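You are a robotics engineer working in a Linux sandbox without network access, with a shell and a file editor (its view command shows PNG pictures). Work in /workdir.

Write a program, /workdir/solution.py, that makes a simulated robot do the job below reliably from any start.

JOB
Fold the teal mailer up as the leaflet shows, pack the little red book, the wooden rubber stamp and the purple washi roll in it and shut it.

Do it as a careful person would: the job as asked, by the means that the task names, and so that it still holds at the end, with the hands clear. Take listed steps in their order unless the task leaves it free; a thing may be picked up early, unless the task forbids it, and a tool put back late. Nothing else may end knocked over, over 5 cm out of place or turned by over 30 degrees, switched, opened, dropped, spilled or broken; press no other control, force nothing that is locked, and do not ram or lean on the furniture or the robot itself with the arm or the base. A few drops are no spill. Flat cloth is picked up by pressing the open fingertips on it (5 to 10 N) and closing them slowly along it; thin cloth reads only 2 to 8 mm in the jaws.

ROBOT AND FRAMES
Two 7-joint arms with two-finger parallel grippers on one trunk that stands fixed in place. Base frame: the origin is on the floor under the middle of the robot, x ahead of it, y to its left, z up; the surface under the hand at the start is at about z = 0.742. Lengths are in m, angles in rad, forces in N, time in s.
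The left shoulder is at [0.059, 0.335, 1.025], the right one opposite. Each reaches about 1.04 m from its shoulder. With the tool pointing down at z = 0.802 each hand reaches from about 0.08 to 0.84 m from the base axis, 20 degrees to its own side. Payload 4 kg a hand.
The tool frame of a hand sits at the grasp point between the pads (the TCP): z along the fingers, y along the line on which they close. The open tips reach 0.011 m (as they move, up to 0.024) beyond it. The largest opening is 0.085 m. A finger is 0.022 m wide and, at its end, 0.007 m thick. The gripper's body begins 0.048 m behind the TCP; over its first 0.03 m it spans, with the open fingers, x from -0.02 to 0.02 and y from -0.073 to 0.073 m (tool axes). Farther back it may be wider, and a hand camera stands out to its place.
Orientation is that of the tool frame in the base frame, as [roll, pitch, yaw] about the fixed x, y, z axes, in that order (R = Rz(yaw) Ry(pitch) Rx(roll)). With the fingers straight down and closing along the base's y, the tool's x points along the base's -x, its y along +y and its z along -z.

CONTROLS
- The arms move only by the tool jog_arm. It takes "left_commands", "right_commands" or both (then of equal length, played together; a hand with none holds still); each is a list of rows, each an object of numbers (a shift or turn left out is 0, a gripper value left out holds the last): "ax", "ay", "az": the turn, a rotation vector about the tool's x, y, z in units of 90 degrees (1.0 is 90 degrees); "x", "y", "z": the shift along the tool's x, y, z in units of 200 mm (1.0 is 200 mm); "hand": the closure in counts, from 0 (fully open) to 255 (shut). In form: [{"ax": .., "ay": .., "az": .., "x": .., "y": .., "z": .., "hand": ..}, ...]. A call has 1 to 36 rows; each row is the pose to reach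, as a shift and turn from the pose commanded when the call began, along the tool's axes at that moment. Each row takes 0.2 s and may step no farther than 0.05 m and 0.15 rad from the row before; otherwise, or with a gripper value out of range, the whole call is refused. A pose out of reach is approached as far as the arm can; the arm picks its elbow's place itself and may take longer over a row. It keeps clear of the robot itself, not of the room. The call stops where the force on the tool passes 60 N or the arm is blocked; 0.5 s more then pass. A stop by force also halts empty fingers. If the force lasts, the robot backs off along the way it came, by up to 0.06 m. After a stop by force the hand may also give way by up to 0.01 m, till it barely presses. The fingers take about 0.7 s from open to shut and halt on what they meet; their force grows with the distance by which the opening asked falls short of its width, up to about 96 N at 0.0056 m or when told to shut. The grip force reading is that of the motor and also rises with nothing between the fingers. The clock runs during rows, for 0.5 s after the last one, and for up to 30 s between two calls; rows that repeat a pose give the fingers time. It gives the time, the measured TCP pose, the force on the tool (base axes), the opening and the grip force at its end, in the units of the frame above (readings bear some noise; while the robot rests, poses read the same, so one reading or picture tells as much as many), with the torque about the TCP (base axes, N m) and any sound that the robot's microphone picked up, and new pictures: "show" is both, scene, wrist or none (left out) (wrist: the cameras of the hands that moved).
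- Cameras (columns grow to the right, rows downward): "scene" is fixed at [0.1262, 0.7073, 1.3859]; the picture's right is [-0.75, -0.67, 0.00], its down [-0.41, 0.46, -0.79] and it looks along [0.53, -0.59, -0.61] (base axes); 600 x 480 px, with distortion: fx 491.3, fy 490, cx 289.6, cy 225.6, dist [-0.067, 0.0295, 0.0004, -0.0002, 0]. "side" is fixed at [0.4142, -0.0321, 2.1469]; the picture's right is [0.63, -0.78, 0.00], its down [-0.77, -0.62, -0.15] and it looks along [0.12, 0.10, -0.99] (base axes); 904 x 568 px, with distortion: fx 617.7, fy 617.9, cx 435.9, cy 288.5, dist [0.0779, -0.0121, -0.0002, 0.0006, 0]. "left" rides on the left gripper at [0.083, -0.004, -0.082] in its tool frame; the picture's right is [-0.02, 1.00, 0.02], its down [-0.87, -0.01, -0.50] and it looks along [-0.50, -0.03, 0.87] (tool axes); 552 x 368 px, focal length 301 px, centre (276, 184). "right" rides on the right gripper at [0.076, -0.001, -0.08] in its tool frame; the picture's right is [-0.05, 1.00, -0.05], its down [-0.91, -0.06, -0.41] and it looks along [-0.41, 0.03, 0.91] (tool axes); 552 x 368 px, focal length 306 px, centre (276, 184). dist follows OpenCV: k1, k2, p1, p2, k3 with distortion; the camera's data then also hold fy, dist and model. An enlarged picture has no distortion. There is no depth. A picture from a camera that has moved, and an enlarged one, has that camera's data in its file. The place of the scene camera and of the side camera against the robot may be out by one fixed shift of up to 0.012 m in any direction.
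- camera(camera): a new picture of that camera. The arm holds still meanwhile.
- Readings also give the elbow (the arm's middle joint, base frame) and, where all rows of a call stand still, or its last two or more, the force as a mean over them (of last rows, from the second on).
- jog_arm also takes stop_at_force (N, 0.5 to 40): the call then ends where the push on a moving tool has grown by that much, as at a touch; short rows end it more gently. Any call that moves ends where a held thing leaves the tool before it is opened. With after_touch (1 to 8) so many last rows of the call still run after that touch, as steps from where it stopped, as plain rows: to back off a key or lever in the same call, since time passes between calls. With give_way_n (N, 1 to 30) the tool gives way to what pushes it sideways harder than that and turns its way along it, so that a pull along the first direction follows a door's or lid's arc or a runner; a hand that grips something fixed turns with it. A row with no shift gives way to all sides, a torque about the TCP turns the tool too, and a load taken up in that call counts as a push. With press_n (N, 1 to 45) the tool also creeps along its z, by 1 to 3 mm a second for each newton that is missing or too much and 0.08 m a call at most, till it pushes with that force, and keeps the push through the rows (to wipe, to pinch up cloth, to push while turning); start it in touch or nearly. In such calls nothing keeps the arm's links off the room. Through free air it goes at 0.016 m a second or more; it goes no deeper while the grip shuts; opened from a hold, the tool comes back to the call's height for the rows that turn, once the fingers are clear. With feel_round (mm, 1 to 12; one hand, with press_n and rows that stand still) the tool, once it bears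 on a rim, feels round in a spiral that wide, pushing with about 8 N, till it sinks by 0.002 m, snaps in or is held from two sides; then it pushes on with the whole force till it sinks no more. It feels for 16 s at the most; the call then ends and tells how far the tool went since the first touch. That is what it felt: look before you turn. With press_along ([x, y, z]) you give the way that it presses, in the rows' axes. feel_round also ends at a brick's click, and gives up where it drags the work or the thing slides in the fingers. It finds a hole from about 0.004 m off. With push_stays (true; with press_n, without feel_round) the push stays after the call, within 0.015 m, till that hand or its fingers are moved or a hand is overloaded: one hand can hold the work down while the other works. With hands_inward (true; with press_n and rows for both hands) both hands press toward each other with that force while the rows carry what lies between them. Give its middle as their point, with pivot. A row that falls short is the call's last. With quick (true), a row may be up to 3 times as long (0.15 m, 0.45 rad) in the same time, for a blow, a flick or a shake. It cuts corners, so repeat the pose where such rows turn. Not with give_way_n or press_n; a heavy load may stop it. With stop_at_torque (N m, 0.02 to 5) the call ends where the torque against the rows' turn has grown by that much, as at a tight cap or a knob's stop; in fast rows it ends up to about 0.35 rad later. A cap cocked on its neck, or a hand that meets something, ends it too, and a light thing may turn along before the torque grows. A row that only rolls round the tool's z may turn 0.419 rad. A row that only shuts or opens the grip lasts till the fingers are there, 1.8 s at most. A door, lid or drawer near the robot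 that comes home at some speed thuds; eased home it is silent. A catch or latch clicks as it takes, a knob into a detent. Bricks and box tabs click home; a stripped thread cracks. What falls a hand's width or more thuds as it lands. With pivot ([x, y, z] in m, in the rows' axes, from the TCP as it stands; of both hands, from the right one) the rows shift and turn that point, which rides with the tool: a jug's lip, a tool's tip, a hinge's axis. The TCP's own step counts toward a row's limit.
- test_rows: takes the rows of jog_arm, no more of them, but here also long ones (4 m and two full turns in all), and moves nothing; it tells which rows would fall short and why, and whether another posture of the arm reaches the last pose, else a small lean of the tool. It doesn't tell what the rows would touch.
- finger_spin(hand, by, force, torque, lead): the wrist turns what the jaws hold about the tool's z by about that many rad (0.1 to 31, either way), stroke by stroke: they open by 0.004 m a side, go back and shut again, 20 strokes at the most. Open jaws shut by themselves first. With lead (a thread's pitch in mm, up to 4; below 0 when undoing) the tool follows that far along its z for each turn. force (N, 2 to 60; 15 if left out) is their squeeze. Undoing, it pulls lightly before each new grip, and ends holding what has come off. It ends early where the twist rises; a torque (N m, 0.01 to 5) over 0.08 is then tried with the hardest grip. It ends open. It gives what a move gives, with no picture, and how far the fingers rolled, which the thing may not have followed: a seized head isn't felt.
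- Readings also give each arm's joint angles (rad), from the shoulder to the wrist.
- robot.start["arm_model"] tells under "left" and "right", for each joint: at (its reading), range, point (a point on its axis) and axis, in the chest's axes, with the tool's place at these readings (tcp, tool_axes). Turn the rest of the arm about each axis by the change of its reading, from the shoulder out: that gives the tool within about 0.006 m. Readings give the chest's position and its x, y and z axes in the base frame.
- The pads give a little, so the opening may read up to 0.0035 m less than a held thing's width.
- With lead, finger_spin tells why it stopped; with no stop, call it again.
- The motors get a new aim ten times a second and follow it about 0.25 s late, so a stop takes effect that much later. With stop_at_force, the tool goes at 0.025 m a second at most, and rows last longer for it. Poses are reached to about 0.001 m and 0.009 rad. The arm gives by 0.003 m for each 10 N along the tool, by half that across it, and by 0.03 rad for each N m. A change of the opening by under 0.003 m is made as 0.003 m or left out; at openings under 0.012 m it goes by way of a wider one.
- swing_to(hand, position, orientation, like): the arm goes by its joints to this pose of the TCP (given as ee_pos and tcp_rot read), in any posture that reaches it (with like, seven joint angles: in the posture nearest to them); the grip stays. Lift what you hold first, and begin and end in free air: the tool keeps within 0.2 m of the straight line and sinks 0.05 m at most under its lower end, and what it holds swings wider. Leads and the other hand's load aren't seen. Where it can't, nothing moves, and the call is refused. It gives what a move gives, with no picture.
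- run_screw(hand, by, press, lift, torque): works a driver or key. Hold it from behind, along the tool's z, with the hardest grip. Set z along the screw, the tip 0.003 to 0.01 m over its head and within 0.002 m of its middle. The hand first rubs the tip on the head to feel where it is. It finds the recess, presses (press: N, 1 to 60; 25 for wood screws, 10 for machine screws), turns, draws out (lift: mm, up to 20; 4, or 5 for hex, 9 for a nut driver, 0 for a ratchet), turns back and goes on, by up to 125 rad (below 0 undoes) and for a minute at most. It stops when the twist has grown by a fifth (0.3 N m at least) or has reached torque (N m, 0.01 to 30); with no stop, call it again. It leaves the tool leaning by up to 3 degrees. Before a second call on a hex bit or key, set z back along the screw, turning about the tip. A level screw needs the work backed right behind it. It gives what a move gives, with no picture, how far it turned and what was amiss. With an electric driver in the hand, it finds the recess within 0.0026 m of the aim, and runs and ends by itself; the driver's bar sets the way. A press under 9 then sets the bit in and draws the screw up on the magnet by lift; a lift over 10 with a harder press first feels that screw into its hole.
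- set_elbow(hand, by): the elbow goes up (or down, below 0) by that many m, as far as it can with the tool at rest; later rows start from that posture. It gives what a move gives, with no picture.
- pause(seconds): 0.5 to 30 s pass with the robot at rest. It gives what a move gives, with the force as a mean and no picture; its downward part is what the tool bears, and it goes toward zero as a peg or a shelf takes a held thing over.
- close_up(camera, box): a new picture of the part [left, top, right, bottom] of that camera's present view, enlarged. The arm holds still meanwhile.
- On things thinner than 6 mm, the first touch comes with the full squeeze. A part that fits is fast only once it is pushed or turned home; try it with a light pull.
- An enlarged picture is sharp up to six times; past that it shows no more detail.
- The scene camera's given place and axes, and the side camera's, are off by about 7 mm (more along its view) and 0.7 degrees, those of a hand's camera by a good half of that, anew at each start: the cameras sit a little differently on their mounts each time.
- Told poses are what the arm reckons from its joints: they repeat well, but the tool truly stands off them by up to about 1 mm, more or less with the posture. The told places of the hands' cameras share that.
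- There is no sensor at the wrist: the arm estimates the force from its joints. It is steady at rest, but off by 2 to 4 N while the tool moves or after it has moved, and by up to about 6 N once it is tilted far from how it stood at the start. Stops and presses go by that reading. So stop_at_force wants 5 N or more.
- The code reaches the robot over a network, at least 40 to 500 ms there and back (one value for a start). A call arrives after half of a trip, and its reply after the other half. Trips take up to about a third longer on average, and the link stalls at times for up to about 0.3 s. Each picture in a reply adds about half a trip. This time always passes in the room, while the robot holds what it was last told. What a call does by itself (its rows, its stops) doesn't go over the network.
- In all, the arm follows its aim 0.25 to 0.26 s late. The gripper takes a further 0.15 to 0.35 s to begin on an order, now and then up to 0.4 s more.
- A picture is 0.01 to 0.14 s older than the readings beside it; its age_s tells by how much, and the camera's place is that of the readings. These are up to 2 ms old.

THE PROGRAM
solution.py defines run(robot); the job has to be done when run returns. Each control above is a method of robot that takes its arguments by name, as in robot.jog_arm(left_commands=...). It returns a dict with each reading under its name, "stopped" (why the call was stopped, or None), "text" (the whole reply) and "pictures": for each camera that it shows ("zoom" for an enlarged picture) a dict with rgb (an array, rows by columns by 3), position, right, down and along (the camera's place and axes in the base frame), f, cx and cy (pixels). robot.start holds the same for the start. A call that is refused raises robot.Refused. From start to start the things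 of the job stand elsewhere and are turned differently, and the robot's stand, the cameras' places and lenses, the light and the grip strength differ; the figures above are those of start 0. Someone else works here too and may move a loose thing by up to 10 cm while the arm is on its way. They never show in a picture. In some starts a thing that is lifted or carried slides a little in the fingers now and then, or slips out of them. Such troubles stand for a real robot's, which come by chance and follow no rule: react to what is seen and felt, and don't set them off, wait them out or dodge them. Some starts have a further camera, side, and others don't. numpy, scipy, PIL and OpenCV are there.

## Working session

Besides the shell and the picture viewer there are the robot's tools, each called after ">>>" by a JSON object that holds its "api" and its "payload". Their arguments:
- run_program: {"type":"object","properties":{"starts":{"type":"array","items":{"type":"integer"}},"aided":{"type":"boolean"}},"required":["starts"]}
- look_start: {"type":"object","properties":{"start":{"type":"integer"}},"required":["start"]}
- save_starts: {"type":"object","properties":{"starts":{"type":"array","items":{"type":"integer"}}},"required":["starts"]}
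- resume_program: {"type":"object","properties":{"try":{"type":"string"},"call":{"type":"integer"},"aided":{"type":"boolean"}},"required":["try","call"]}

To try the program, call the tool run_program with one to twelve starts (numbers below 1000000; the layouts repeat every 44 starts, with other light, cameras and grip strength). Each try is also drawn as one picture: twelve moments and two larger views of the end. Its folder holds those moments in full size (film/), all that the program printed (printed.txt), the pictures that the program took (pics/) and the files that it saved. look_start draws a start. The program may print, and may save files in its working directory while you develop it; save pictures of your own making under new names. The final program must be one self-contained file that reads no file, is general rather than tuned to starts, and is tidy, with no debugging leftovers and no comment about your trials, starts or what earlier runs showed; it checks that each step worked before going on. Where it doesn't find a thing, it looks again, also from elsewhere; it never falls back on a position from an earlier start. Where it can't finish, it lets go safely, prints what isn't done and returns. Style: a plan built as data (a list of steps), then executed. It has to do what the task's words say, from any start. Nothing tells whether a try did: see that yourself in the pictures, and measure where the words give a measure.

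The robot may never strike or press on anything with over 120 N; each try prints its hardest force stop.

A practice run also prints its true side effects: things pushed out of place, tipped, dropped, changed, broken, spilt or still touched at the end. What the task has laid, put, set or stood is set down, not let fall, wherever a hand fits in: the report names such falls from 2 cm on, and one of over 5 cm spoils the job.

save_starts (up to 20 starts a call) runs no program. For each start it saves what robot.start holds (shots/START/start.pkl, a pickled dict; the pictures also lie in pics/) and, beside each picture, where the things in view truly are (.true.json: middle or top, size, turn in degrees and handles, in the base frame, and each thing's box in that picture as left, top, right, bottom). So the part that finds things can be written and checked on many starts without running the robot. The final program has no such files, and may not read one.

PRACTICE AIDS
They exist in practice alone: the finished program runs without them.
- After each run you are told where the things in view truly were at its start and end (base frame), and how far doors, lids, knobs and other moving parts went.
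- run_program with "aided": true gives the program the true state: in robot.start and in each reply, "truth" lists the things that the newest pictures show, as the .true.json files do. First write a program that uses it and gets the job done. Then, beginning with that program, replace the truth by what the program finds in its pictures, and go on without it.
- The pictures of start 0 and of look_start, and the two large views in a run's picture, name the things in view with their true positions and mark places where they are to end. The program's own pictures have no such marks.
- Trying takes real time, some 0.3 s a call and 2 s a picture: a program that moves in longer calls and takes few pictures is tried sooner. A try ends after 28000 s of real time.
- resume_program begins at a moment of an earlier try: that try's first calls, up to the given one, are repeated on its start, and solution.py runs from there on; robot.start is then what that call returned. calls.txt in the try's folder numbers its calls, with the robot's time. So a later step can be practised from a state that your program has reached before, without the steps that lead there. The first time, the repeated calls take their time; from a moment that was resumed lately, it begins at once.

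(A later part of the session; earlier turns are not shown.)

```bash
cd /workdir && sed -n 28,60p src/d_fold.py && cat src/e_pack.py src/f_shut.py src/z_plan.py
```

```text
    job.hands.go_freely(paths)


def over(spot, rotation, width, height):
    """The pose with the lowest edge of the fingertips at this height over a spot."""
    lowest = HALF_FINGER * abs(rotation[2, 0]) + (width / 2 + TIP) * abs(rotation[2, 1])
    return tips_at((*spot, height + lowest), rotation, width)


def press(job, hand, force):
    """Lower a hand that is in touch, or nearly, till it bears down with this force."""
    for _ in range(5):
        missing = force - job.hands.force(hand)[2]
        if missing < 4:
            return
        job.hands.go(hand, job.hands.shifted(hand, -Z * min(8, 0.5 * missing)), step=4)


def hold_down(job, hand, force=25):
    """Press the fingertips, which stand a little over the card, down on it."""
    pose = job.hands.asked(hand)
    job.hands.go(hand, over(tips_of(pose)[:2], pose.rotation, pose.width, CARD - 0.4 * force), step=5)
    press(job, hand, force)


def let_go(job, hand, height=15):
    hands = job.hands
    sunk = hands.tips(hand)[2] - tips_of(hands.asked(hand))[2]
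    hands.go(hand, hands.shifted(hand, Z * (sunk + height)), step=12)


def pad_at(point, toward, rotation, width):
    """The pose that puts the end of the pad which faces this way at the point."""

# ---------------------------------------------------------------- packing

TRAY = 6.0
GATE = (-30, -265)
VIEWPOINTS = [(500, -50), (450, -300), (700, -50), (500, 200), (300, -50)]
Berth = namedtuple("Berth", "spot lean tilt give play")
BERTHS = {"book": Berth((5, 12), -5, 0, (-8, 2), 6), "stamp": Berth((-21, -27), 0, 7, (-8, 12), 2), "roll": Berth((29, -29), -11, 8, (-12, 1), 3)}


def spot_thing(job, name, view, around, reach):
    """Look for a thing that lies within reach of a place, and note it if it is there."""
    face = job.things[name].face if name in job.things else None
    thing = find_thing(view, LOOKS[name], face, np.array([*around[:2], job.mailer.origin[2] + TRAY]), reach)
    if thing:
        job.things[name] = thing
    return thing is not None


def seek(job, name):
    """Look for a thing from high up, from one place after another."""
    for x, y in VIEWPOINTS:
        travel(job, 290, right=over(job.mailer.from_base((x, y, 0))[:2], stance(90 - job.mailer.yaw), OPEN, 290))
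        if spot_thing(job, name, job.eyes.view("right"), (x, y - 100), 250):
            return
    raise Failed(f"the {name} is nowhere to be seen")


def astride_thing(job, name, height, width):
    """The right hand across a thing, with its camera clear of the lid's wing."""
    thing = job.things[name]
    spot = job.mailer.from_base(thing.top)[:2]
    camera = 70 + wrap(thing.yaw - job.mailer.yaw - 70, 180) if name != "roll" else 150
    now = stance_angles("right", job.hands.asked("right").rotation)[0]
    choices = [c for c in (camera, 45 + wrap(camera + 135)) if spot[1] + 105 * sin(c) < -170 or sin(c) <= 0]
    camera = min(choices, key=lambda c: abs(c - now) > 20)
    return over(spot, turn(Z, camera - 180) @ stance(180, (BERTHS[name].lean, 0)), width, height)


def at_gate(pose, height):
    """The place beside the box where the right hand has room to turn."""
    return over(GATE, pose.rotation, pose.width, height)


def home_in(job, name):
    """Bring the open hand down over a thing, looking at each stage, till it is close above it."""
    hands = job.hands
    height = 40 if np.linalg.norm(job.mailer.from_base(job.things[name].top) - hands.tips("right")) < 50 else 110
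    for _ in range(8):
        goal = astride_thing(job, name, height, min(OPEN, job.things[name].width + 20))
        if np.trace(goal.rotation.T @ hands.asked("right").rotation) < 1 + 2 * cos(25):
            travel(job, max(110, hands.tips("right")[2]), right=at_gate(hands.asked("right"), 110))
            hands.go("right", at_gate(goal, 110))
        travel(job, min(110, hands.tips("right")[2]), right=goal)
        aimed = job.things[name]
        if not spot_thing(job, name, job.eyes.view("right"), aimed.top, 130):
            seek(job, name)
            travel(job, 290, right=at_gate(hands.asked("right"), 110))
        off = np.linalg.norm(job.things[name].top - aimed.top) + abs(wrap(job.things[name].yaw - aimed.yaw, 180))
        if height < 110 and off < 8:
            return
        height = 40 if off < 40 else 110
    raise Failed(f"the hand does not get over the {name}")


def holds(job):
    hands = job.hands
    return hands.width("right") > hands.asked("right").width + 0.5 and hands.reading["right_gripper_force"] > 6


def make_room(job):
    """A finger has come down on a neighbour: ease that aside with the thin end of the finger."""
    hands = job.hands
    eased = hands.shifted("right", 2 * Z)
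    hands.go("right", eased, eased, *[eased._replace(width=width) for width in spread(eased.width, min(OPEN, eased.width + 16), 4)], rest=4)
    hands.go("right", hands.shifted("right", 25 * Z))


def take(job, name):
    """Grip a thing across its width and lift it. Gives the hand's view of the grip, or None if it missed."""
    hands = job.hands
    home_in(job, name)
    width = job.things[name].width
    hands.go("right", astride_thing(job, name, 32, width + 10), rest=2)
    if not hands.go("right", astride_thing(job, name, TRAY + 4, width + 10), step=5, stop_at_force=8):
        if hands.tips("right")[2] > TRAY + 9:
            return make_room(job)
        hands.go("right", hands.shifted("right", Z))
    for squeeze in (2, 5, 8):
        hands.go("right", hands.shifted("right", width=width - squeeze), rest=6)
        if holds(job) and hands.reading["right_gripper_force"] > 12:
            break
    grip = job.eyes.view("right")
    hands.go("right", hands.shifted("right", 32 * Z), step=16)
    return grip if holds(job) else None


def slid_in_hand(job, name, grip):
    """How far the held thing has slid away from the camera since it was gripped; None if it is not there."""
    thing, look, view = job.things[name], LOOKS[name], job.eyes.view("right")
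    view.place, view.axes = grip.place, grip.axes
    seen = match_thing(view, look, face_of(grip, look, thing.top, thing.yaw, thing.length), thing.top, 30)
    if seen.match > 0.55 and holds(job):
        return (seen.top - thing.top) @ unit(view.axes[1] * (1, 1, 0))


def set_down(job, pose, clearance):
    """Lower the held thing till it touches, and let go."""
    hands = job.hands
    hands.go("right", moved(pose, -3 * Z), step=3, stop_at_force=7)
    hands.go("right", hands.shifted("right", width=min(OPEN, hands.width("right") + clearance)), rest=5)


def put_back(job, name):
    """Lay a thing that sits badly in the fingers where it came from."""
    hands = job.hands
    held = hands.asked("right")
    down = astride_thing(job, name, TRAY + 3, held.width)
    hands.go("right", at_gate(held, 100), at_gate(down, 50), moved(down, 40 * Z), moved(down, 25 * Z), step=25)
    if holds(job):
        set_down(job, down, 10)
    hands.go("right", hands.shifted("right", 50 * Z))


def push_book_aside(job, x, width):
    """The open hand fits only in the middle of the box, so the book is slid to the left wall."""
    hands, rotation, x = job.hands, stance(180, (-5, 0)), np.clip(x, -4, 6)
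    stop = tips_at((0, 105, 25), stance(12, (0, 54)))
    hands.go("left", moved(stop, (0, 60, 90)), moved(stop, 30 * Y), stop)
    behind = over((x, BERTHS["book"].spot[1] - width / 2 - BACKING - 3), rotation, 0, CARD + 8)
    ahead = over((x, 75 - width - TIP), rotation, 0, CARD + 8)
    hands.go("right", hands.shifted("right", 25 * Z), hands.shifted("right", 30 * Z), hands.shifted("right", 30 * Z, 0), rest=5)
    hands.go("right", moved(behind, 18 * Z), behind, ahead, moved(ahead, -8 * Y), step=8)
    hands.go("left", moved(stop, (0, 80, 60)))


def box_is_fuller(job):
    """Look into the box from above. Tells whether more of its floor is covered than before."""
    hands = job.hands
    above = over((-15, 0), stance(180), OPEN, 105)
    hands.go("right", above, rest=3)
    floor = job.mailer.to_base(level_grid((10, 0, 12), 74, 2)[:, 17:-17])
    before, job.covered = job.covered, 4 * np.sum(1 - teal(job.eyes.view("right").colours(floor)))
    hands.go("right", at_gate(above, 110))
    return job.covered > before + 500


def carry_in(job, name, grip):
    """Carry the held thing to its place in the box. Tells whether it got into the box."""
    hands, berth = job.hands, BERTHS[name]
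    held, width = hands.asked("right"), hands.width("right")
    down = over(berth.spot, turn(X, -berth.tilt) @ stance(180, (berth.lean, 0)), held.width, CARD + 3)
    above = moved(down, (min(0, -15 - berth.spot[0]), 0, 95))
    if not (hands.go("right", at_gate(held, 42), at_gate(down, 42), step=25) and holds(job)):
        return False
    hands.go("right", moved(above, -180 * Y), above, step=25)
    job.look()
    if holds(job):
        slid = slid_in_hand(job, name, grip)
        if slid is None or abs(slid + np.clip(-slid, *berth.give)) > berth.play:
            put_back(job, name)
            return False
        down = moved(down, np.clip(-slid, *berth.give) * X)
        hands.go("right", moved(down, 78 * Z), moved(down, 20 * Z), step=25)
        set_down(job, down, 5)
        if name == "book":
            push_book_aside(job, tips_of(down)[0] + slid, width)
        hands.go("right", hands.shifted("right", 75 * Z), step=25)
    return box_is_fuller(job)


def pack(job, name):
    for _ in range(5):
        grip = take(job, name)
        if grip and carry_in(job, name, grip):
            return
    raise Failed(f"the {name} could not be carried to the box")

# ---------------------------------------------------------------- shutting

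def fold_wing(job, hand):
    """Roll a wing round with one finger and pinch it toward the lid, so that it springs back to square."""
    hands, mailer, s, name = job.hands, job.mailer, SIDE[hand], hand + " wing"
    crease = mailer.crease(name, (188, 0))
    rotation = turn(Y, 90 - mailer.bend["back"] - mailer.bend["lid"]) @ stance(90 * s, (0, 55 * s))
    back = rotation[:, 1] * np.sign(rotation[:, 1] @ crease.up)

    def roll(angle, radius=None):
        ahead = crease.ahead(angle)
        tip = crease.back_face(angle, radius or np.interp(angle, (80, 150), (48, 32))) - ahead * finger_stands_out(rotation, back, ahead)
        width = (tip - crease.point) @ crease.up + CARD / 2 + np.interp(angle, (95, 125), (14, 0)) if angle > 90 else 64
        return pad_at(tip, -crease.up, rotation, width)

    travel_round(job, **{hand: moved(roll(-20), 70 * s * Y)})
    job.look()
    for _ in range(2):
        hands.go(hand, *map(roll, spread(-20, 100, 8)), *map(roll, spread(105, 160, 5)), step=20, rest=24)
        hands.go(hand, *map(roll, spread(150, 70, 8)), roll(40, 110))
        mailer.bend[name] = 93
        if job.stands(name, 84, 120):
            return
    job.check(name, 78, 120)


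def at_flap(mailer, hand, width, **bends):
    """Where a hand is that has the tuck flap between its fingers, from the side."""
    s, state = SIDE[hand], mailer.bent(**bends)
    along = state.crease("flap").along(state.bend["flap"])
    camera, fingers = s * Y * sin(18) - along * cos(18), -s * Y * cos(18) - along * sin(18)
    return tips_at(state.spot("flap", (293, 60 * s, CARD / 2)), np.column_stack([camera, np.cross(fingers, camera), fingers]), width)


def hold_flap(job, hand):
    """Take the lid by its tuck flap, from the other hand if that holds it."""
    hands, mailer = job.hands, job.mailer
    astride = at_flap(mailer, hand, 60)
    hands.go_freely({hand: [drawn_back(astride, 100), drawn_back(astride, 50)]})
    job.look()
    hands.go(hand, *[at_flap(mailer, hand, width) for width in spread(60, 0.7, 6)], step=20, rest=4)
    if job.holder:
        leave_flap(job, 30, 0)
    job.holder = hand
    job.look()


def leave_flap(job, width, spring):
    """Give the flap room to spring back, and draw the fingers off over its corner, away from the wing."""
    hands, hand, crease, angle = job.hands, job.holder, job.mailer.crease("flap"), job.mailer.bend["flap"]
    free = hands.shifted(hand, -spring * crease.ahead(angle), width + 2 * spring)
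    hands.go(hand, *[hands.shifted(hand, width=width)] * 6, free, rest=4)
    hands.go(hand, *[moved(drawn_back(free, by), min(by, 20) * crease.along(angle)) for by in (8, 16, 24, 40, 100)])
    job.holder = None


def back_the_box(job, hand, y, z, lean):
    """Set the shut fingers against the back wall, so that the box cannot slide away."""
    s = SIDE[hand]
    backing = tips_at((72, y, z), stance(8, lean))
    job.hands.go_freely({hand: [moved(backing, (20, 200 * s - backing.tcp[1], 110)), moved(backing, (20, 140 * s - backing.tcp[1], 0)), moved(backing, 20 * X)]})
    job.look()
    job.hands.go(hand, backing, step=8)


def stop_backing(job, hand):
    s, backing = SIDE[hand], job.hands.asked(hand)
    job.hands.go(hand, moved(backing, 12 * X), moved(backing, (20, 140 * s - backing.tcp[1], 0)), moved(backing, (20, 200 * s - backing.tcp[1], 110)))


def fold_flap(job):
    """Bend the flap and the lid together, so that their creases balance."""
    mailer = job.mailer
    back_the_box(job, "left", 80, 30, (3, 54))
    stages = [dict(flap=flap, lid=np.interp(flap, (0, 16, 88), (mailer.bend["lid"], mailer.bend["lid"] + 14, 16))) for flap in spread(0, 88, 4)]
    job.hands.go("right", *[moved(at_flap(mailer, "right", 0.7, **bends), -Z) for bends in stages], rest=5)
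    if job.hands.width("right") < CARD / 2:
        raise Failed("the tuck flap slipped out of the fingers")
    job.lock({"lid": 15, "flap": 89})
    stop_backing(job, "left")
    job.look()
    job.locked -= {"lid", "flap"}


def astride_ridge(mailer, spot, lid, flap, slack=0):
    """Where the left hand is that has one fingertip on a spot of the tuck flap and one on the lid."""
    state, lean = mailer.bent(lid=lid, flap=flap), np.interp(lid, (36, 65), (12, -11))
    rotation, on_flap = stance(90, (lean, 0)), state.spot("flap", (*spot, 0))
    inward = state.crease("lid").ahead(lid)
    width = (state.spot("lid", (186, 0, 0)) - on_flap) @ inward / (rotation[:, 1] @ inward)
    return pad_at(on_flap, X, rotation, width + slack)


def tuck_flap_in(job):
    """The left hand lowers the lid and squeezes the flap in behind the front wall; the right backs the box."""
    hands, mailer = job.hands, job.mailer
    astride = astride_ridge(mailer, (283, -20), mailer.bend["lid"], mailer.bend["flap"], 8)
    hands.go_freely({"left": [moved(astride, (0, 190, 50)), moved(astride, 50 * Z), moved(astride, 15 * Z)]})
    hands.go("left", astride, step=5)
    leave_flap(job, 10, 4)
    job.look()
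    back_the_box(job, "right", -30, 50, (17, -40))
    drift = hands.asked("left").tcp - astride.tcp
    spot, first = (283 - drift[0], drift[1] - 20), (mailer.bend["lid"], mailer.bend["flap"])
    stages = [(lid, np.interp(lid, (first[0], 42), (first[1], 113)), np.interp(lid, (16, 40), (8, 0))) for lid in spread(first[0], 65, 1.5)]
    hands.go("left", *[astride_ridge(mailer, spot, *stage) for stage in stages if stage[0] < 53])
    if np.linalg.norm(hands.force("left")) > 22:
        raise Failed("the lid is caught on the way down")
    mailer.bend.update(lid=52, flap=107)
    job.look()
    hands.go("left", *[astride_ridge(mailer, spot, *stage) for stage in stages if stage[0] >= 53])
    mailer.bend.update(lid=65, flap=108)
    job.check("lid", 55, 75)


def press_lid_home(job):
    hands, mailer, y = job.hands, job.mailer, job.hands.tips("left")[1]

    def on_lid(lid, width=78):
        rotation = stance(90, (np.interp(lid, (65, 85), (-11, 0)), 0))
        return pad_at(mailer.bent(lid=lid).spot("lid", (186, y, 0)), -X, rotation, width)

    hands.go("left", *[on_lid(66, width) for width in spread(hands.asked("left").width, 78, 4)], rest=2)
    hands.go("left", *map(on_lid, spread(66, 90, 2)))
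    stop_backing(job, "right")
    mailer.bend.update(lid=86, flap=94)
    job.look()
    above = over((-40, 0), stance(90), 0, 100)
    hands.go("left", hands.shifted("left", 30 * Z), above, rest=4)
    hands.go("left", moved(above, -35 * Z), step=5, rest=14)
    home = hands.tips("left")[2] < 76
    mailer.bend.update(lid=90, flap=90)
    hands.go("left", above, moved(above, (0, 100, 100)), step=15)
    if not home:
        raise Failed("the lid does not go all the way down")
    job.check("lid", 85, 97)

# ---------------------------------------------------------------- the plan

TABLE = 742.0
USUAL_JOINTS = (-0.3, 0.5, -0.8, 1.5, 0.4, 1.4, 2.5)


class Job:
    """The robot and all that it knows of the work."""

    def __init__(self, robot):
        self.robot = robot
        self.mailer = Mailer((0, 0, TABLE))
        self.hands = Hands(robot, self.mailer)
        self.eyes = Eyes(robot, self.hands)
        self.things, self.tray, self.covered = {}, None, 0.0
        self.holder, self.locked = None, set()

    def lock(self, bends):
        """These creases are now held at these angles."""
        self.mailer.bend.update(bends)
        self.locked |= bends.keys()

    def look(self, *worked, slid=None):
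        return self.eyes.look(worked, slid or (1.5 if self.holder else 4), self.locked)

    def stands(self, name, least, most):
        self.look(name, *["flap"] * (name == "lid"))
        return least <= self.mailer.bend[name] <= most

    def check(self, name, least, most):
        if not self.stands(name, least, most):
            raise Failed(f"the {name} panel stands at {self.mailer.bend[name]:.0f} degrees")


def stand_ready(job):
    """Bring an arm that starts in an odd posture to the usual one."""
    hands = job.hands
    for hand in SIDE:
        if np.abs(np.subtract(hands.reading[hand + "_joint angles"], USUAL_JOINTS)).max() > 1.4:
            hands.swing(hand, hands.asked(hand)._replace(rotation=stance(0)), USUAL_JOINTS[:6] + (-0.5,))


def find_mailer(job):
    """Find the flat blank in the first pictures, or else with the left hand's camera from above."""
    mailer, tracker, views = job.mailer, job.eyes.tracker, list(job.eyes.first.values())
    for viewpoint in [(560, 280), (560, 100), None]:
        match, found, view = max(((*find_blank(view, TABLE), view) for view in views), key=lambda result: result[0])
        if match > 0.55:
            break
        if viewpoint is None:
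            raise Failed("the blank is nowhere to be seen")
        travel(job, 330, left=over(viewpoint, stance(0), OPEN, 330))
        views = [job.eyes.view("left"), job.eyes.view("scene")]
    mailer.origin, mailer.yaw = found.origin, found.yaw
    tracker.fit([view], (6, 4, 3, 2, 1.5))
    tracker.fit([other for other in views if other is not view], (14, 12, 9, 6, 4, 3, 2, 1.5))


def find_things(job):
    for name in LOOKS:
        if not spot_thing(job, name, job.eyes.first["right"], (520, -170), 280):
            seek(job, name)
    job.tray = np.mean([thing.top for thing in job.things.values()], axis=0)


def survey(job):
    """See the blank from two sides with each hand, which shows how the cameras sit, and feel the table's height."""
    hands, mailer = job.hands, job.mailer
    for x, camera, height in [(-30, 140, 190), (60, -20, 90)]:
        places = {hand: over((x, 145 * s - 40), stance(-s * camera - mailer.yaw), OPEN, height) for hand, s in SIDE.items()}
        travel(job, height, **{hand: hands.within_reach(hand, place) for hand, place in places.items()})
        if job.look(slid=0.1) < 0.7:
            raise Failed("the blank does not look as it should")
    hands.go_together({hand: [over((35 * s, 120 * s - 50), places[hand].rotation, 0, height) for height in (50, 16)] for hand, s in SIDE.items()}, step=25, rest=3)
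    hands.go_together({hand: [hands.shifted(hand, -17 * Z)] for hand in SIDE}, step=4)
    for hand in SIDE:
        press(job, hand, 13)
    felt = np.mean([hands.tips(hand)[2] for hand in SIDE]) - CARD
    hands.go_together({hand: [hands.shifted(hand, 60 * Z)] for hand in SIDE}, step=20)
    job.eyes.tracker.felt_table(mailer.origin[2] + felt)


Step = namedtuple("Step", "what action arguments", defaults=[()])

PLAN = [
    Step("bring the arms to their usual posture", stand_ready),
    Step("find the blank", find_mailer),
    Step("find the things to pack", find_things),
    Step("measure where the blank lies", survey),
    Step("turn the blank to face the robot", square_up),
    Step("raise the front wall", raise_front),
    Step("raise the back wall", raise_back),
    Step("crease the back wall", overfold_back),
    Step("take hold of the front wall", hold_front_wall, ["right"]),
    Step("draw the mailer out", slide_mailer, [500, 230, 10, 365]),
    Step("fold the left ears in", fold_ears, ["left"]),
    Step("change hands", hold_front_wall, ["left"]),
    Step("fold the right ears in", fold_ears, ["right"]),
    Step("set the back wall upright", square_back_wall, ["right"]),
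    Step("raise the right outer wall", raise_side, ["right"]),
    Step("roll the right inner wall in", roll_side, ["right"]),
    Step("change hands", hold_front_wall, ["right"]),
    Step("raise the left outer wall", raise_side, ["left"]),
    Step("roll the left inner wall in", roll_side, ["left"]),
    Step("draw the box to the tray", slide_mailer, [490, 200, 0, 295]),
    Step("let go of the front wall", leave_front_wall),
    Step("pack the book", pack, ["book"]),
    Step("pack the stamp", pack, ["stamp"]),
    Step("pack the washi roll", pack, ["roll"]),
    Step("take hold of the lid", hold_flap, ["left"]),
    Step("fold the right wing in", fold_wing, ["right"]),
    Step("change hands", hold_flap, ["right"]),
    Step("fold the left wing in", fold_wing, ["left"]),
    Step("fold the tuck flap in", fold_flap),
    Step("tuck the flap in", tuck_flap_in),
    Step("press the lid home", press_lid_home),
]


def let_go_safely(job, hand):
    """Set down whatever a hand carries, open its fingers and draw it clear."""
    hands = job.hands
    hands.take_aim_from_reading(hand)
    if hand == "right" and holds(job) and hands.width(hand) > 12:
        hands.go(hand, hands.shifted(hand, -hands.tips(hand)[2] * Z), step=5, stop_at_force=7)
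    opened = hands.shifted(hand, width=min(OPEN, hands.width(hand) + 10))
    hands.go(hand, opened, rest=5)
    hands.go(hand, drawn_back(opened, 80), moved(drawn_back(opened, 80), 60 * Z), step=5, stop_at_force=25)


def run(robot):
    job = Job(robot)
    for index, step in enumerate(PLAN):
        try:
            step.action(job, *step.arguments)
        except (Failed, robot.Refused) as trouble:
            print(f"Could not {step.what}: {trouble}.")
            print("Not done: " + "; ".join(left.what for left in PLAN[index:]) + ".")
            for hand in sorted(SIDE, key=lambda hand: hand == job.holder):
                with suppress(Failed, robot.Refused):
                    let_go_safely(job, hand)
            return
    print("The mailer is folded, packed and shut.")
```

```bash
cd /workdir && cat dev/harness.py dev/s dev/at; ls; ls runs 2>/dev/null | tail -12
```

```text
# ================= dev harness
from scipy.optimize import least_squares
import pickle, base64, inspect, traceback, time
np.set_printoptions(precision=1, suppress=True, linewidth=200)
LOG = None; SHOWN={}
def log(*a):
    if LOG: print(*a, file=LOG, flush=True)
    else: print(*a)
def short(n): return ''.join(w[0] for w in n.split()) if ' ' in n else n
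TRUE = {'front':'front wall','back':'back wall','lid':'lid','flap':'tuck flap'}
for s_ in SIDE:
    TRUE.update({s_+' front ear':s_+' front ear',s_+' back ear':s_+' back ear',s_+' outer':s_+' outer wall',s_+' top':s_+' wall top',s_+' inner':s_+' inner wall',s_+' wing':s_+' lid wing'})
def fmt(v,p=1): return '('+' '.join(f'{x:.{p}f}' for x in v)+')'
class Spy:
    def __init__(s, robot, calls=0):
        s.robot=robot; s.calls=calls; s.start=robot.start; s.Refused=robot.Refused; s.job=None; s.T={}; s.note(robot.start)
    def note(s,r):
        for t in r.get('truth') or []: s.T[t['name'].replace('teal mailer ','')]=t
    def __getattr__(s,name):
        def call(**kw):
            r=getattr(s.robot,name)(**kw); s.calls+=1
            if name not in ('camera','close_up'): s.T={}
            s.note(r)
            if 'left_ee_pos' in r and s.job:
                H=s.job.hands; old=H.reading; H.reading=r; out=[]
                who=[f for f in inspect.stack(0)[1:6] if f.function not in ('go','go_together','call','send','swing')][0]
                for h in SIDE:
                    if h+'_commands' in kw or kw.get('hand')==h:
                        e=''
                        if h+'_commands' in kw:
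                            c=kw[h+'_commands'][-1]; a=H.aim[h]; p=a.tcp+a.rotation@np.array([c['x'],c['y'],c['z']])*200
                            e=' e'+fmt((H.read_pose(h).tcp-p)@s.job.mailer.axes)
                        out.append(f"{h[0].upper()}{fmt(H.tips(h))}{e} F{fmt(H.force(h),0)} w{H.width(h):.1f}"+(f" g{r[h+'_gripper_force']:.0f}" if r[h+'_gripper_force']>2 and H.width(h)>.5 else '')+(' T'+fmt(np.array(r[h+'_wrist_torque'])@s.job.mailer.axes) if np.linalg.norm(r[h+'_wrist_torque'])>.9 else '')+(' J'+fmt(r[h+'_joint angles']) if r['stopped'] or 'approached as' in r['text'] else ''))
                    elif np.linalg.norm(H.force(h))>7: out.append(f"{h[0]}F{fmt(H.force(h),0)}")
                H.reading=old
                log(f"{s.calls} {r['clock']:.0f}s {who.function}",*out)
                for l in r['text'].split('\n'):
                    if not l.startswith(('clock','left_','right_','chest')) and 'joints allow' not in l: log('   !',l[:200].split('; the commanded')[0])
            return r
        return call
def true_pose(T,m):
    ref={'back wall':(59,0),'front wall':(-59,0),'left outer wall':(0,98.2),'right outer wall':(0,-98.2)}
    pairs=[(v,np.array(T[n]['pivot'][:2])*1000) for n,v in ref.items() if n in T]
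    if 'teal mailer' not in T: return None
    c=np.array(T['teal mailer']['centre'][:2])*1000; y=T['teal mailer']['yaw']+90; pairs.append(((0,0),c))
    def res(p): return np.r_[np.concatenate([p[:2]+turn(Z,p[2])[:2,:2]@v-w for v,w in pairs]),wrap(p[2]-y)]
    return least_squares(res,[*c,wrap(y)]).x
NAMES={'book':'little red book','stamp':'wooden rubber stamp','roll':'purple washi roll'}
def pack_view(v): return {**v.__dict__,'rgb':cv2.imencode('.jpg',v.rgb.round().astype(np.uint8),[cv2.IMWRITE_JPEG_QUALITY,98,cv2.IMWRITE_JPEG_SAMPLING_FACTOR,cv2.IMWRITE_JPEG_SAMPLING_FACTOR_444])[1]}
JOB=[]; _follow=Tracker.follow; _find=find_thing; _seat=slid_in_hand; _place=Tracker.search_place
def truth_of(job):
    T=job.robot.T; p=true_pose(T,job.mailer)
    if p is None: return None
    m=job.mailer.bent(**{n:T[t]['now'] for n,t in TRUE.items() if t in T}); m.origin=np.array([*p[:2],job.true_z]); m.yaw=p[2]; return m
def follow(K,views,worked):
    if not JOB: return _follow(K,views,worked)
    job=JOB[0]; R=job.robot; m=job.mailer; t=truth_of(job); T=R.T; b=m.bent(); t0=time.process_time()
    pickle.dump(dict(state=K.state(),cov=K.covariance,views=[pack_view(v) for v in views],worked=worked,truth=t and t.__dict__),open(f'look_{R.calls:03d}.pkl','wb'))
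    share=_follow(K,views,worked); o=[f"{R.calls}   LOOK moved{fmt([*b.from_base(m.origin)[:2],m.yaw-b.yaw],0)} {share:.2f}"]
    if t:
        e=[*t.from_base(m.origin)[:2],m.yaw-t.yaw]
        if np.abs(e).max()>1.2: o.append('ERR'+fmt(e))
        if abs(m.origin[2]-SHOWN.get('z',0))>.4: SHOWN['z']=m.origin[2]; o.append(f'zerr{m.origin[2]-t.origin[2]:.1f}')
        if T['teal mailer']['tilt']>1: o.append(f"tilt {T['teal mailer']['tilt']}")
    for n in TRUE:
        e=m.bend[n]-t.bend[n] if t else 0
        if abs(m.bend[n]-SHOWN.get(n,0))>3 or abs(e-SHOWN.get(n+'e',0))>4: SHOWN.update({n:m.bend[n],n+'e':e}); o.append(f"{short(n)}={m.bend[n]:.0f}"+(f'[{t.bend[n]:.0f}]' if abs(e)>2.5 else ''))
    for k,n in NAMES.items():
        if t and n in T:
            c=t.from_base(np.array(T[n]['centre'])*1000)
            if abs(c[1])<100 and np.linalg.norm(c-SHOWN.get(k,0))>3: SHOWN[k]=c; o.append(k+fmt([*c,wrap(T[n]['yaw']-t.yaw,180)],0))
    if time.process_time()-t0>3: o.append(f'cpu{time.process_time()-t0:.0f}')
    log(*o); return share
def search_place(K,views): log('   LOST'); _place(K,views)
Tracker.follow=follow; Tracker.search_place=search_place
def find_thing(view,look,face,foot,reach):
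    f=_find(view,look,face,foot,reach)
    if JOB:
        job=JOB[0]; R=job.robot; k=[k for k in LOOKS if LOOKS[k] is look][0]; t=R.T.get(NAMES[k])
        pickle.dump(dict(view=pack_view(view),name=k,foot=foot,reach=reach,truth=t),open(f'find_{R.calls:03d}_{k}.pkl','wb'))
        if not f: log(f"{R.calls}   FIND {k} NONE",t and fmt([*job.mailer.from_base(np.array(t['centre'])*1000),t['tilt']],0)); return f
        log(f"{R.calls}   FIND {k} {f.match:.2f} {fmt([*job.mailer.from_base(f.top),wrap(f.yaw-job.mailer.yaw,180)],0)} w{f.width:.1f}",*(['ERR'+fmt([*(f.top-np.array([*t['centre'][:2],t['foot_top_z'][1]])*1000)@job.mailer.axes,wrap(f.yaw-t['yaw']+90*(k=='stamp'),180)*(k!='roll'),f.width-t['size'][k!='stamp']*1000],0),f"tilt{t['tilt']}"*(t['tilt']>1)] if t else []))
    return f
def slid_in_hand(job,name,grip):
    global match_thing
    m=match_thing; got=[]
    def spy(*a): got.append((m(*a),a[0])); return got[0][0]
    match_thing=spy; s=_seat(job,name,grip); match_thing=m; t=JOB and job.robot.T.get(NAMES[name])
    pickle.dump(dict(grip=pack_view(grip),view=pack_view(got[0][1]),thing=tuple(job.things[name])),open(f'seat_{job.robot.calls:03d}_{name}.pkl','wb'))
    log(f'   SEAT {got[0][0].match:.2f} scale {got[0][0].length/job.things[name].length:.3f}',s is not None and f'{s:.1f}',t and fmt(job.mailer.from_base(np.array(t['centre'])*1000)-job.hands.tips('right'))); return s
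_fuller=box_is_fuller
def box_is_fuller(job):
    r=_fuller(job); log(f'   COVERED {job.covered:.0f} {r}'); return r
class DryJob(Job):
    def look(job,*a,**k): return 1
    def stands(job,*a,**k): return True
DRY_SKIP=('find_mailer','square_up','find_things')
def dump_state(job):
    H=job.hands; K=job.eyes.tracker
    return dict(calls=job.robot.calls,mailer=job.mailer.__dict__,aim={h:tuple(p) for h,p in H.aim.items()},reading={k:v for k,v in H.reading.items() if k not in('pictures','truth')},
        errors=K.errors,cov=K.covariance,first={c:{**v.__dict__,'rgb':None} for c,v in job.eyes.first.items()},things={k:tuple(t) for k,t in job.things.items()},
        extra={k:v for k,v in job.__dict__.items() if k not in ('robot','mailer','hands','eyes','things')})
def run(robot):
    global LOG
    LOG=open('log.txt','w'); st=pickle.loads(base64.b64decode(DEV_STATE)) if DEV_STATE else None
    spy=Spy(robot,st['calls'] if st else 0)
    spy.start={**st['reading'],'pictures':{}} if st else {**robot.start,'pictures':{c:p for c,p in robot.start['pictures'].items() if c!='side' or DEV_SIDE}}
    job=Job(spy); spy.job=job; JOB.append(job)
    if st:
        job.mailer.__dict__.update(st['mailer']); job.hands.aim={h:Pose(*p) for h,p in st['aim'].items()}; job.__dict__.update(st['extra']); job.things={k:Thing(*t) for k,t in st['things'].items()}
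        job.eyes.tracker.errors=st['errors']; job.eyes.tracker.covariance=st['cov']
        for c,d in st['first'].items(): job.eyes.first[c]=v=View.__new__(View); v.__dict__.update(d)
    elif 'teal mailer' in spy.T: T=spy.T; job.true_z=(sum(T['teal mailer']['foot_top_z'])+T['teal mailer']['centre'][2])/3*1000-1.5
    try:
        for i in range(DEV_FIRST,len(PLAN)+1):
            pickle.dump(dump_state(job),open(f'state_{i:02d}.pkl','wb'))
            if i>DEV_LAST or i==len(PLAN): break
            log(f'== {i} {PLAN[i].what}'); PLAN[i].action(job,*PLAN[i].arguments)
    except Exception as e: log(traceback.format_exc()[-(200 if isinstance(e,Failed) else 900):]); print('EXC',i,e)
#!/bin/bash
# dev/s RUN START first [last] : log of these steps
d=$(ls -d /workdir/runs/$(printf %03d $1)_start$2); echo "# $d" | sed 's/.workdir.runs.//'
awk -v a=$3 -v b=${4:-$3} '/^== /{p=($2>=a && $2<=b)} p' $d/log.txt | sed 's/ z-\?0 tilt 0//; s/   LOOK moved/ LOOK/; s/\([ (]\)-0\([ )]\)/\10\2/g' | cut -c1-170
#!/usr/bin/env python3
# dev/at RUN:START:CALL[:cam,cam] ... [cols w] : pictures of the look that ended at this call -> /tmp/a.png
import sys,glob,os,re,subprocess
fs=[]; opt=[a for a in sys.argv[1:] if ':' not in a] or ['3','520']
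for a in sys.argv[1:]:
    if ':' not in a: continue
    p=a.split(':'); d=f'/workdir/runs/{int(p[0]):03d}_start{p[1]}'; c=int(p[2]); cams=p[3].split(',') if len(p)>3 else None
    calls=[l for l in open(d+'/calls.txt') if re.match(r'\s*\d+',l)]
    ispic=[('camera' in l or 'close_up' in l) for l in calls]; n=sum(ispic[:c]); k=0
    while ispic[c-1-k]: k+=1
    pics=[f for f in sorted(glob.glob(d+'/pics/*.png')) if not os.path.basename(f).startswith('000')]
    fs+=[f for f in pics[n-k:n] if not cams or any(x in os.path.basename(f) for x in cams)]
print(*[os.path.basename(f) for f in fs]); subprocess.run(['/workdir/dev/mont.py',*opt,*fs])
__pycache__
dev
pics
runs
shots
solution.py
src
start0
033_start7
033_start9
034_start12
035_start12
036_start11
036_start12
036_start13
036_start14
036_start15
036_start16
036_start2
036_start8
```

```bash
cd /workdir && dev/s 36 15 14 15; dev/s 36 16 18 18;  dev/s 36 13 18 18; dev/at 36:15:208 36:15:217 36:15:227 4 520
```

```text
# 036_start15
== 14 raise the right outer wall
161 313s go_freely lF(-2 -2 14) R(-20.2 -266.5 30.1) e(-0.2 0.4 -1.1) F(-2 -1 1) w0.0
164 LOOK(0 1 0) 0.95
165 317s raise_side L(-58.2 47.3 50.8) e(0.4 -0.5 -0.6) F(-2 -1 1) w2.8 g85 R(-20.5 -242.0 5.7) e(-0.5 -0.0 -0.4) F(-2 -1 -3) w0.0
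166 318s raise_side L(-58.0 41.4 43.8) e(0.6 -0.4 2.8) F(-3 3 19) w2.8 g86 T(1.1 -0.2 0.2)
167 323s raise_side lF(0 -4 11) R(-20.5 -140.3 120.2) e(-0.5 -0.3 -0.5) F(-1 -3 -1) w75.2
170 LOOK(0 1 0) 0.90 ERR(-1.2 0.7 0.2) ro=86 rt=6 ri=6
== 15 roll the right inner wall in
171 331s roll_side lF(1 -1 13) R(-20.3 -78.3 29.1) e(-0.2 -0.1 -0.2) F(-2 1 1) w48.3
172 335s roll_side lF(0 -2 8) R(-20.1 -95.7 23.6) e(-0.1 0.8 2.6) F(-2 1 6) w13.1 g17
175 LOOK(0 0 0) 0.99 rfe=90 rbe=90 ro=90 rt=73 ri=107
176 338s roll_side lF(-2 1 8) R(-20.1 -97.4 19.5) e(-0.0 -0.6 -1.5) F(-2 -3 0) w13.6 g4
177 339s roll_side R(-12.1 -97.7 19.2) e(-1.0 2.2 12.6) F(-1 2 1) w13.1 J(1.0 0.9 0.1 1.4 0.2 0.7 -0.9)
   ! heard: click, click
   ! stopped in row 4 (right hand): the held thing left the tool
178 341s roll_side L(-58.9 40.0 43.2) e(0.5 -0.3 2.2) F(0 0 7) w2.8 g86 T(-1.0 -0.4 0.1) R(-9.3 -97.5 12.8) e(0.7 1.7 5.8) F(-1 1 9) w13.1
179 342s press lF(-3 0 9) R(-9.4 -96.8 12.0) e(0.7 2.4 11.3) F(-5 -1 18) w13.1
180 343s press R(-9.2 -96.2 11.7) e(0.8 2.9 13.1) F(-4 -1 20) w13.1
181 345s roll_side R(-9.1 -96.6 11.6) e(0.9 2.5 13.0) F(-4 -1 20) w13.1
182 347s roll_side lF(-4 -1 6) R(-10.5 -99.2 19.8) e(-0.0 0.1 -0.4) F(-2 0 0) w35.2
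183 350s roll_side R(-40.6 -239.5 120.8) e(-0.6 0.4 0.8) F(-2 -1 -1) w0.0
186 LOOK(2 3 1) 0.96 rt=90 ri=90
# 036_start16
== 18 roll the left inner wall in
208 453s roll_side L(-19.7 78.2 29.9) e(0.3 -0.2 0.7) F(0 -0 1) w47.9 rF(-1 -4 8)
209 458s roll_side L(-20.3 95.9 22.3) e(-0.3 -0.5 1.3) F(1 2 1) w12.9 g22 T(-1.1 -0.2 -0.1)
212 LOOK(-1 0 0) 0.94 lfe=90 lbe=90 lt=73[70] li=107[110]
213 462s roll_side L(-20.2 96.7 21.5) e(-0.1 -0.2 0.3) F(0 1 0) w20.9
214 465s roll_side L(-9.7 98.2 11.9) e(0.3 -1.0 4.9) F(-2 -2 12) w13.7
   ! heard: click, click
215 466s press L(-9.7 97.9 11.4) e(0.3 -1.2 9.4) F(-4 -1 21) w13.7
216 468s roll_side L(-9.7 98.0 11.4) e(0.3 -1.1 9.4) F(-4 -1 21) w13.7
217 471s roll_side L(-10.5 99.5 20.3) e(-0.2 0.3 0.2) F(-1 -1 -1) w34.6
218 474s roll_side L(-39.8 239.7 120.7) e(0.2 -0.2 0.7) F(0 -0 0) w0.0
221 LOOK(0 1 0) 0.90 back=88 lt=90 li=90
# 036_start13
== 18 roll the left inner wall in
208 381s roll_side L(-19.1 78.2 30.3) e(1.0 -0.0 0.7) F(0 -2 2) w49.9 rF(2 -3 8)
209 385s roll_side L(-18.9 96.4 23.8) e(0.9 -0.0 2.8) F(1 0 -0) w12.8 g29 T(-1.0 0.3 -0.3) rF(0 -4 7)
212 LOOK(-1 0 0) 0.97 lfe=90 lbe=90 lo=90 lt=73 li=107
213 388s roll_side L(-19.5 97.2 21.2) e(0.4 0.2 0.1) F(-1 1 2) w14.1 g2 rF(2 -6 6)
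214 391s roll_side L(-8.2 98.4 11.9) e(1.7 -0.8 4.9) F(-1 -4 13) w13.4
   ! heard: click, click
215 392s press L(-8.3 98.5 11.0) e(1.6 -0.8 8.7) F(-3 -3 21) w13.4
216 394s roll_side L(-8.3 98.4 11.0) e(1.7 -0.8 8.7) F(-3 -3 21) w13.4
217 396s roll_side L(-9.4 99.1 20.3) e(0.9 -0.3 0.0) F(-1 -1 -1) w35.5
218 398s roll_side L(-39.8 240.1 120.3) e(0.1 0.1 0.3) F(-1 -3 1) w0.0 rF(3 -4 6)
221 LOOK(1 0 0) 0.86 lt=90 li=90
242_zoom.png 243_left.png 244_right.png 251_zoom.png 252_left.png 253_right.png 262_zoom.png 263_left.png 264_right.png
```

View /tmp/a.png

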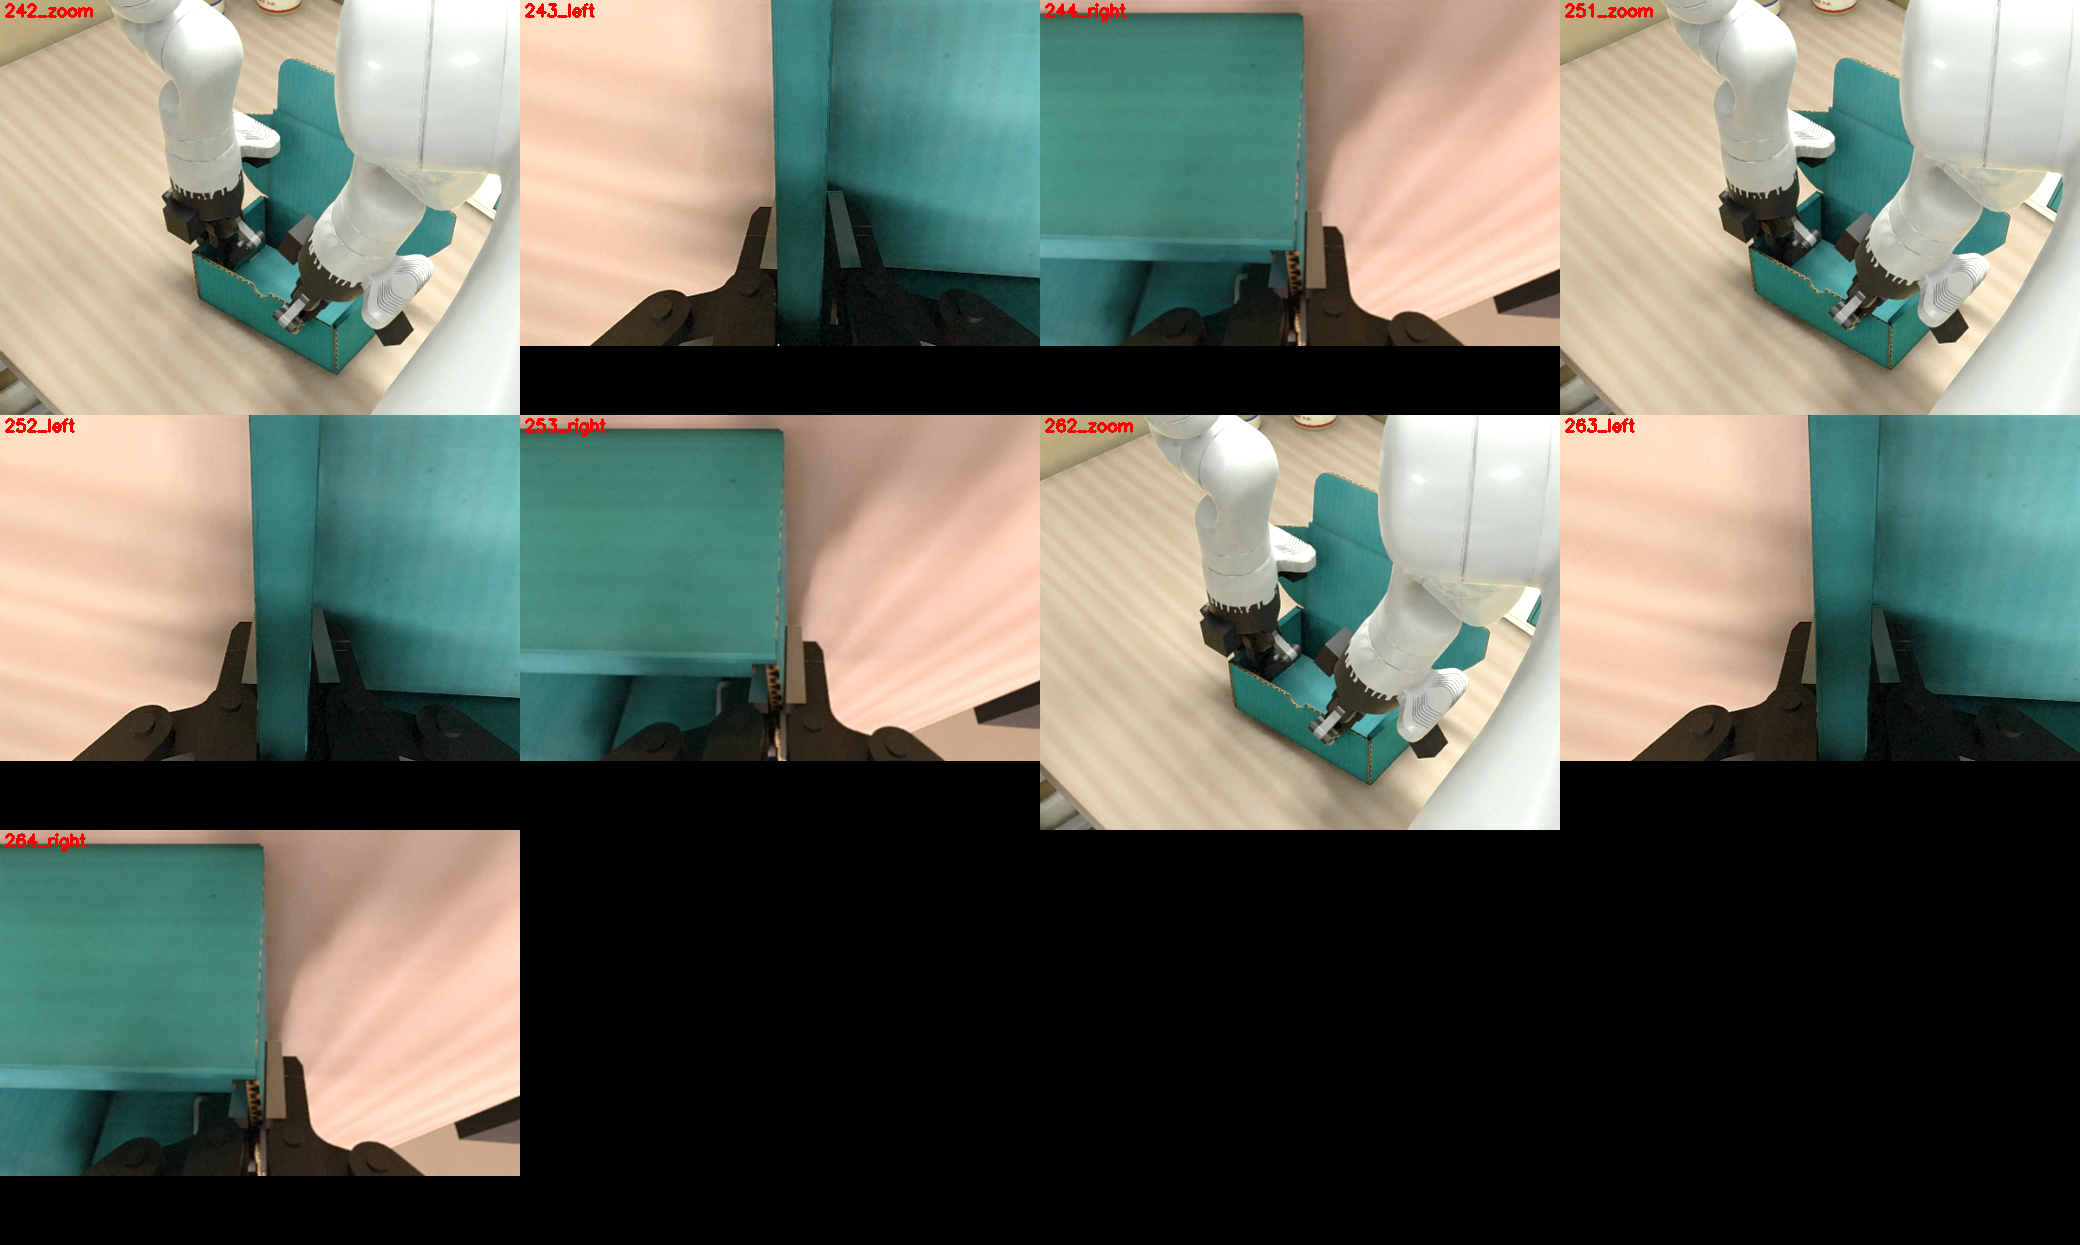

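```bash
cd /workdir && ls runs/036_start15 | grep -v pkl; sed -n 203,212p runs/036_start15/calls.txt | cut -c1-250; grep -rl click runs/036_start15 --include=*.txt --include=*.json | head; sed -n '/^class Eyes/,$p' src/b_see.py; for d in runs/03[2-6]_start*; do echo $d $(awk '/^== /{s=$2} /heard/{printf "%s:%s ", s, $0}' $d/log.txt | sed 's/   ! heard: //g') $(grep -o 'lt=73[^ ]* li=107[^ ]*\|rt=73[^ ]* ri=107[^ ]*' $d/log.txt | tr '\n' ' '); done
```

```text
calls.txt
film
film.png
log.txt
pics
printed.txt
solution.py
203 380.9 s camera
204 387.2 s jog_arm
205 391.4 s jog_arm
206 391.6 s close_up
207 391.8 s camera
208 392.0 s camera
209 395.1 s jog_arm
210 397.8 s jog_arm
211 399.0 s jog_arm
212 400.7 s jog_arm
runs/036_start15/log.txt
runs/036_start15/printed.txt
class Eyes:
    """Takes pictures and keeps track of the mailer in them."""

    def __init__(self, robot, hands):
        self.robot, self.hands, self.mailer = robot, hands, hands.mailer
        self.tracker = Tracker(self.mailer)
        self.first = {camera: self.view(camera, picture) for camera, picture in robot.start["pictures"].items() if camera in CAMERAS}

    def arms(self):
        return np.vstack([arm_shape(hand, self.hands.read_pose(hand), np.array(self.hands.reading[hand + "_elbow"]) * 1000) for hand in SIDE])

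    def view(self, camera, picture=None):
        view = View(camera, picture or self.robot.camera(camera=camera)["pictures"][camera], self.arms())
        view.correct(self.tracker.errors[CAMERAS.index(camera)])
        return view

    def close_ups(self):
        """An enlarged picture of the mailer from the fixed camera that sees most of it, if one sees enough."""
        solid, seen = Solid(self.mailer), {}
        for camera in self.first.keys() - SIDE.keys():
            view = self.first[camera]
            view.arms = self.arms()
            view.correct(self.tracker.errors[CAMERAS.index(camera)])
            seen[view] = view.pixels(solid.edges(view)[1])
        view = max(seen, key=lambda view: len(seen[view]))
        if len(seen[view]) < 20:
            return []
        half = view.size * min(0.5, np.max((np.ptp(seen[view], axis=0) / 2 + 25) / view.size))
        middle = np.clip((seen[view].min(axis=0) + seen[view].max(axis=0)) / 2, half, view.size - half)
        box = [int(value) for value in (*(middle - half), *(middle + half))]
        return [self.view(view.camera, self.robot.close_up(camera=view.camera, box=box)["pictures"]["zoom"])]

    def look(self, worked, slid, locked):
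        self.tracker.may_have_slid(slid)
        for name in PANELS:
            raised = any(abs(self.mailer.bend[crease]) > 5 for crease in PANELS if hangs_on(name, crease))
            self.tracker.may_have_bent(name, 2.5 if raised and name not in locked else 0)
        return self.tracker.follow(self.close_ups() + [self.view(hand) for hand in SIDE], worked)
runs/032_start0 15:click, click 18:click, click rt=73[79] ri=107[101] lt=73[80] li=107[100]
runs/032_start12 15:click, click 18:click, click rt=73[70] ri=107[110] lt=73[70] li=107[110]
runs/032_start2 15:click, click 18:click, click rt=73 ri=107 lt=73 li=107
runs/032_start5 15:click, click 18:click, click rt=73[69] ri=107 lt=73 li=107[101] lt=73[67] li=107[113]
runs/033_start1 15:click, click 18:click, click rt=73 ri=107 lt=73[69] li=107[111]
runs/033_start12
runs/033_start2 15:click, click 18:click, click rt=73 ri=107 lt=73 li=107
runs/033_start3 15:click, click 18:click, click rt=73[78] ri=107[102] lt=73[76] li=107[104]
runs/033_start4 15:click, click 18:click, click rt=73 ri=107 lt=73[79] li=107[102]
runs/033_start6 15:click, click 18:click, click rt=73 ri=107 lt=73 li=107
runs/033_start7 15:click, click 18:click, click rt=73 ri=107 lt=73 li=107
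runs/033_start9 15:click, click 18:click, click rt=73[76] ri=107[104] lt=73[69] li=107
runs/034_start12
runs/035_start12
runs/036_start11 15:click, click 18:click, click rt=73 ri=107 lt=73[70] li=107[110]
runs/036_start12 15:click, click 18:click, click rt=73[70] ri=107[110] lt=73[77] li=107[104]
runs/036_start13 15:click, click 18:click, click rt=73[70] ri=107[110] lt=73 li=107
runs/036_start14
runs/036_start15 15:click, click rt=73 ri=107 lt=73[80] li=107[101] lt=73[88] li=107[93] lt=73[92] li=107[88]
runs/036_start16 15:click, click 18:click, click rt=73[77] ri=107[103] lt=73[70] li=107[110]
runs/036_start2 15:click, click 18:click, click rt=73 ri=107 lt=73 li=107
runs/036_start8 15:click, click 18:click, click rt=73 ri=107 lt=73 li=107
```

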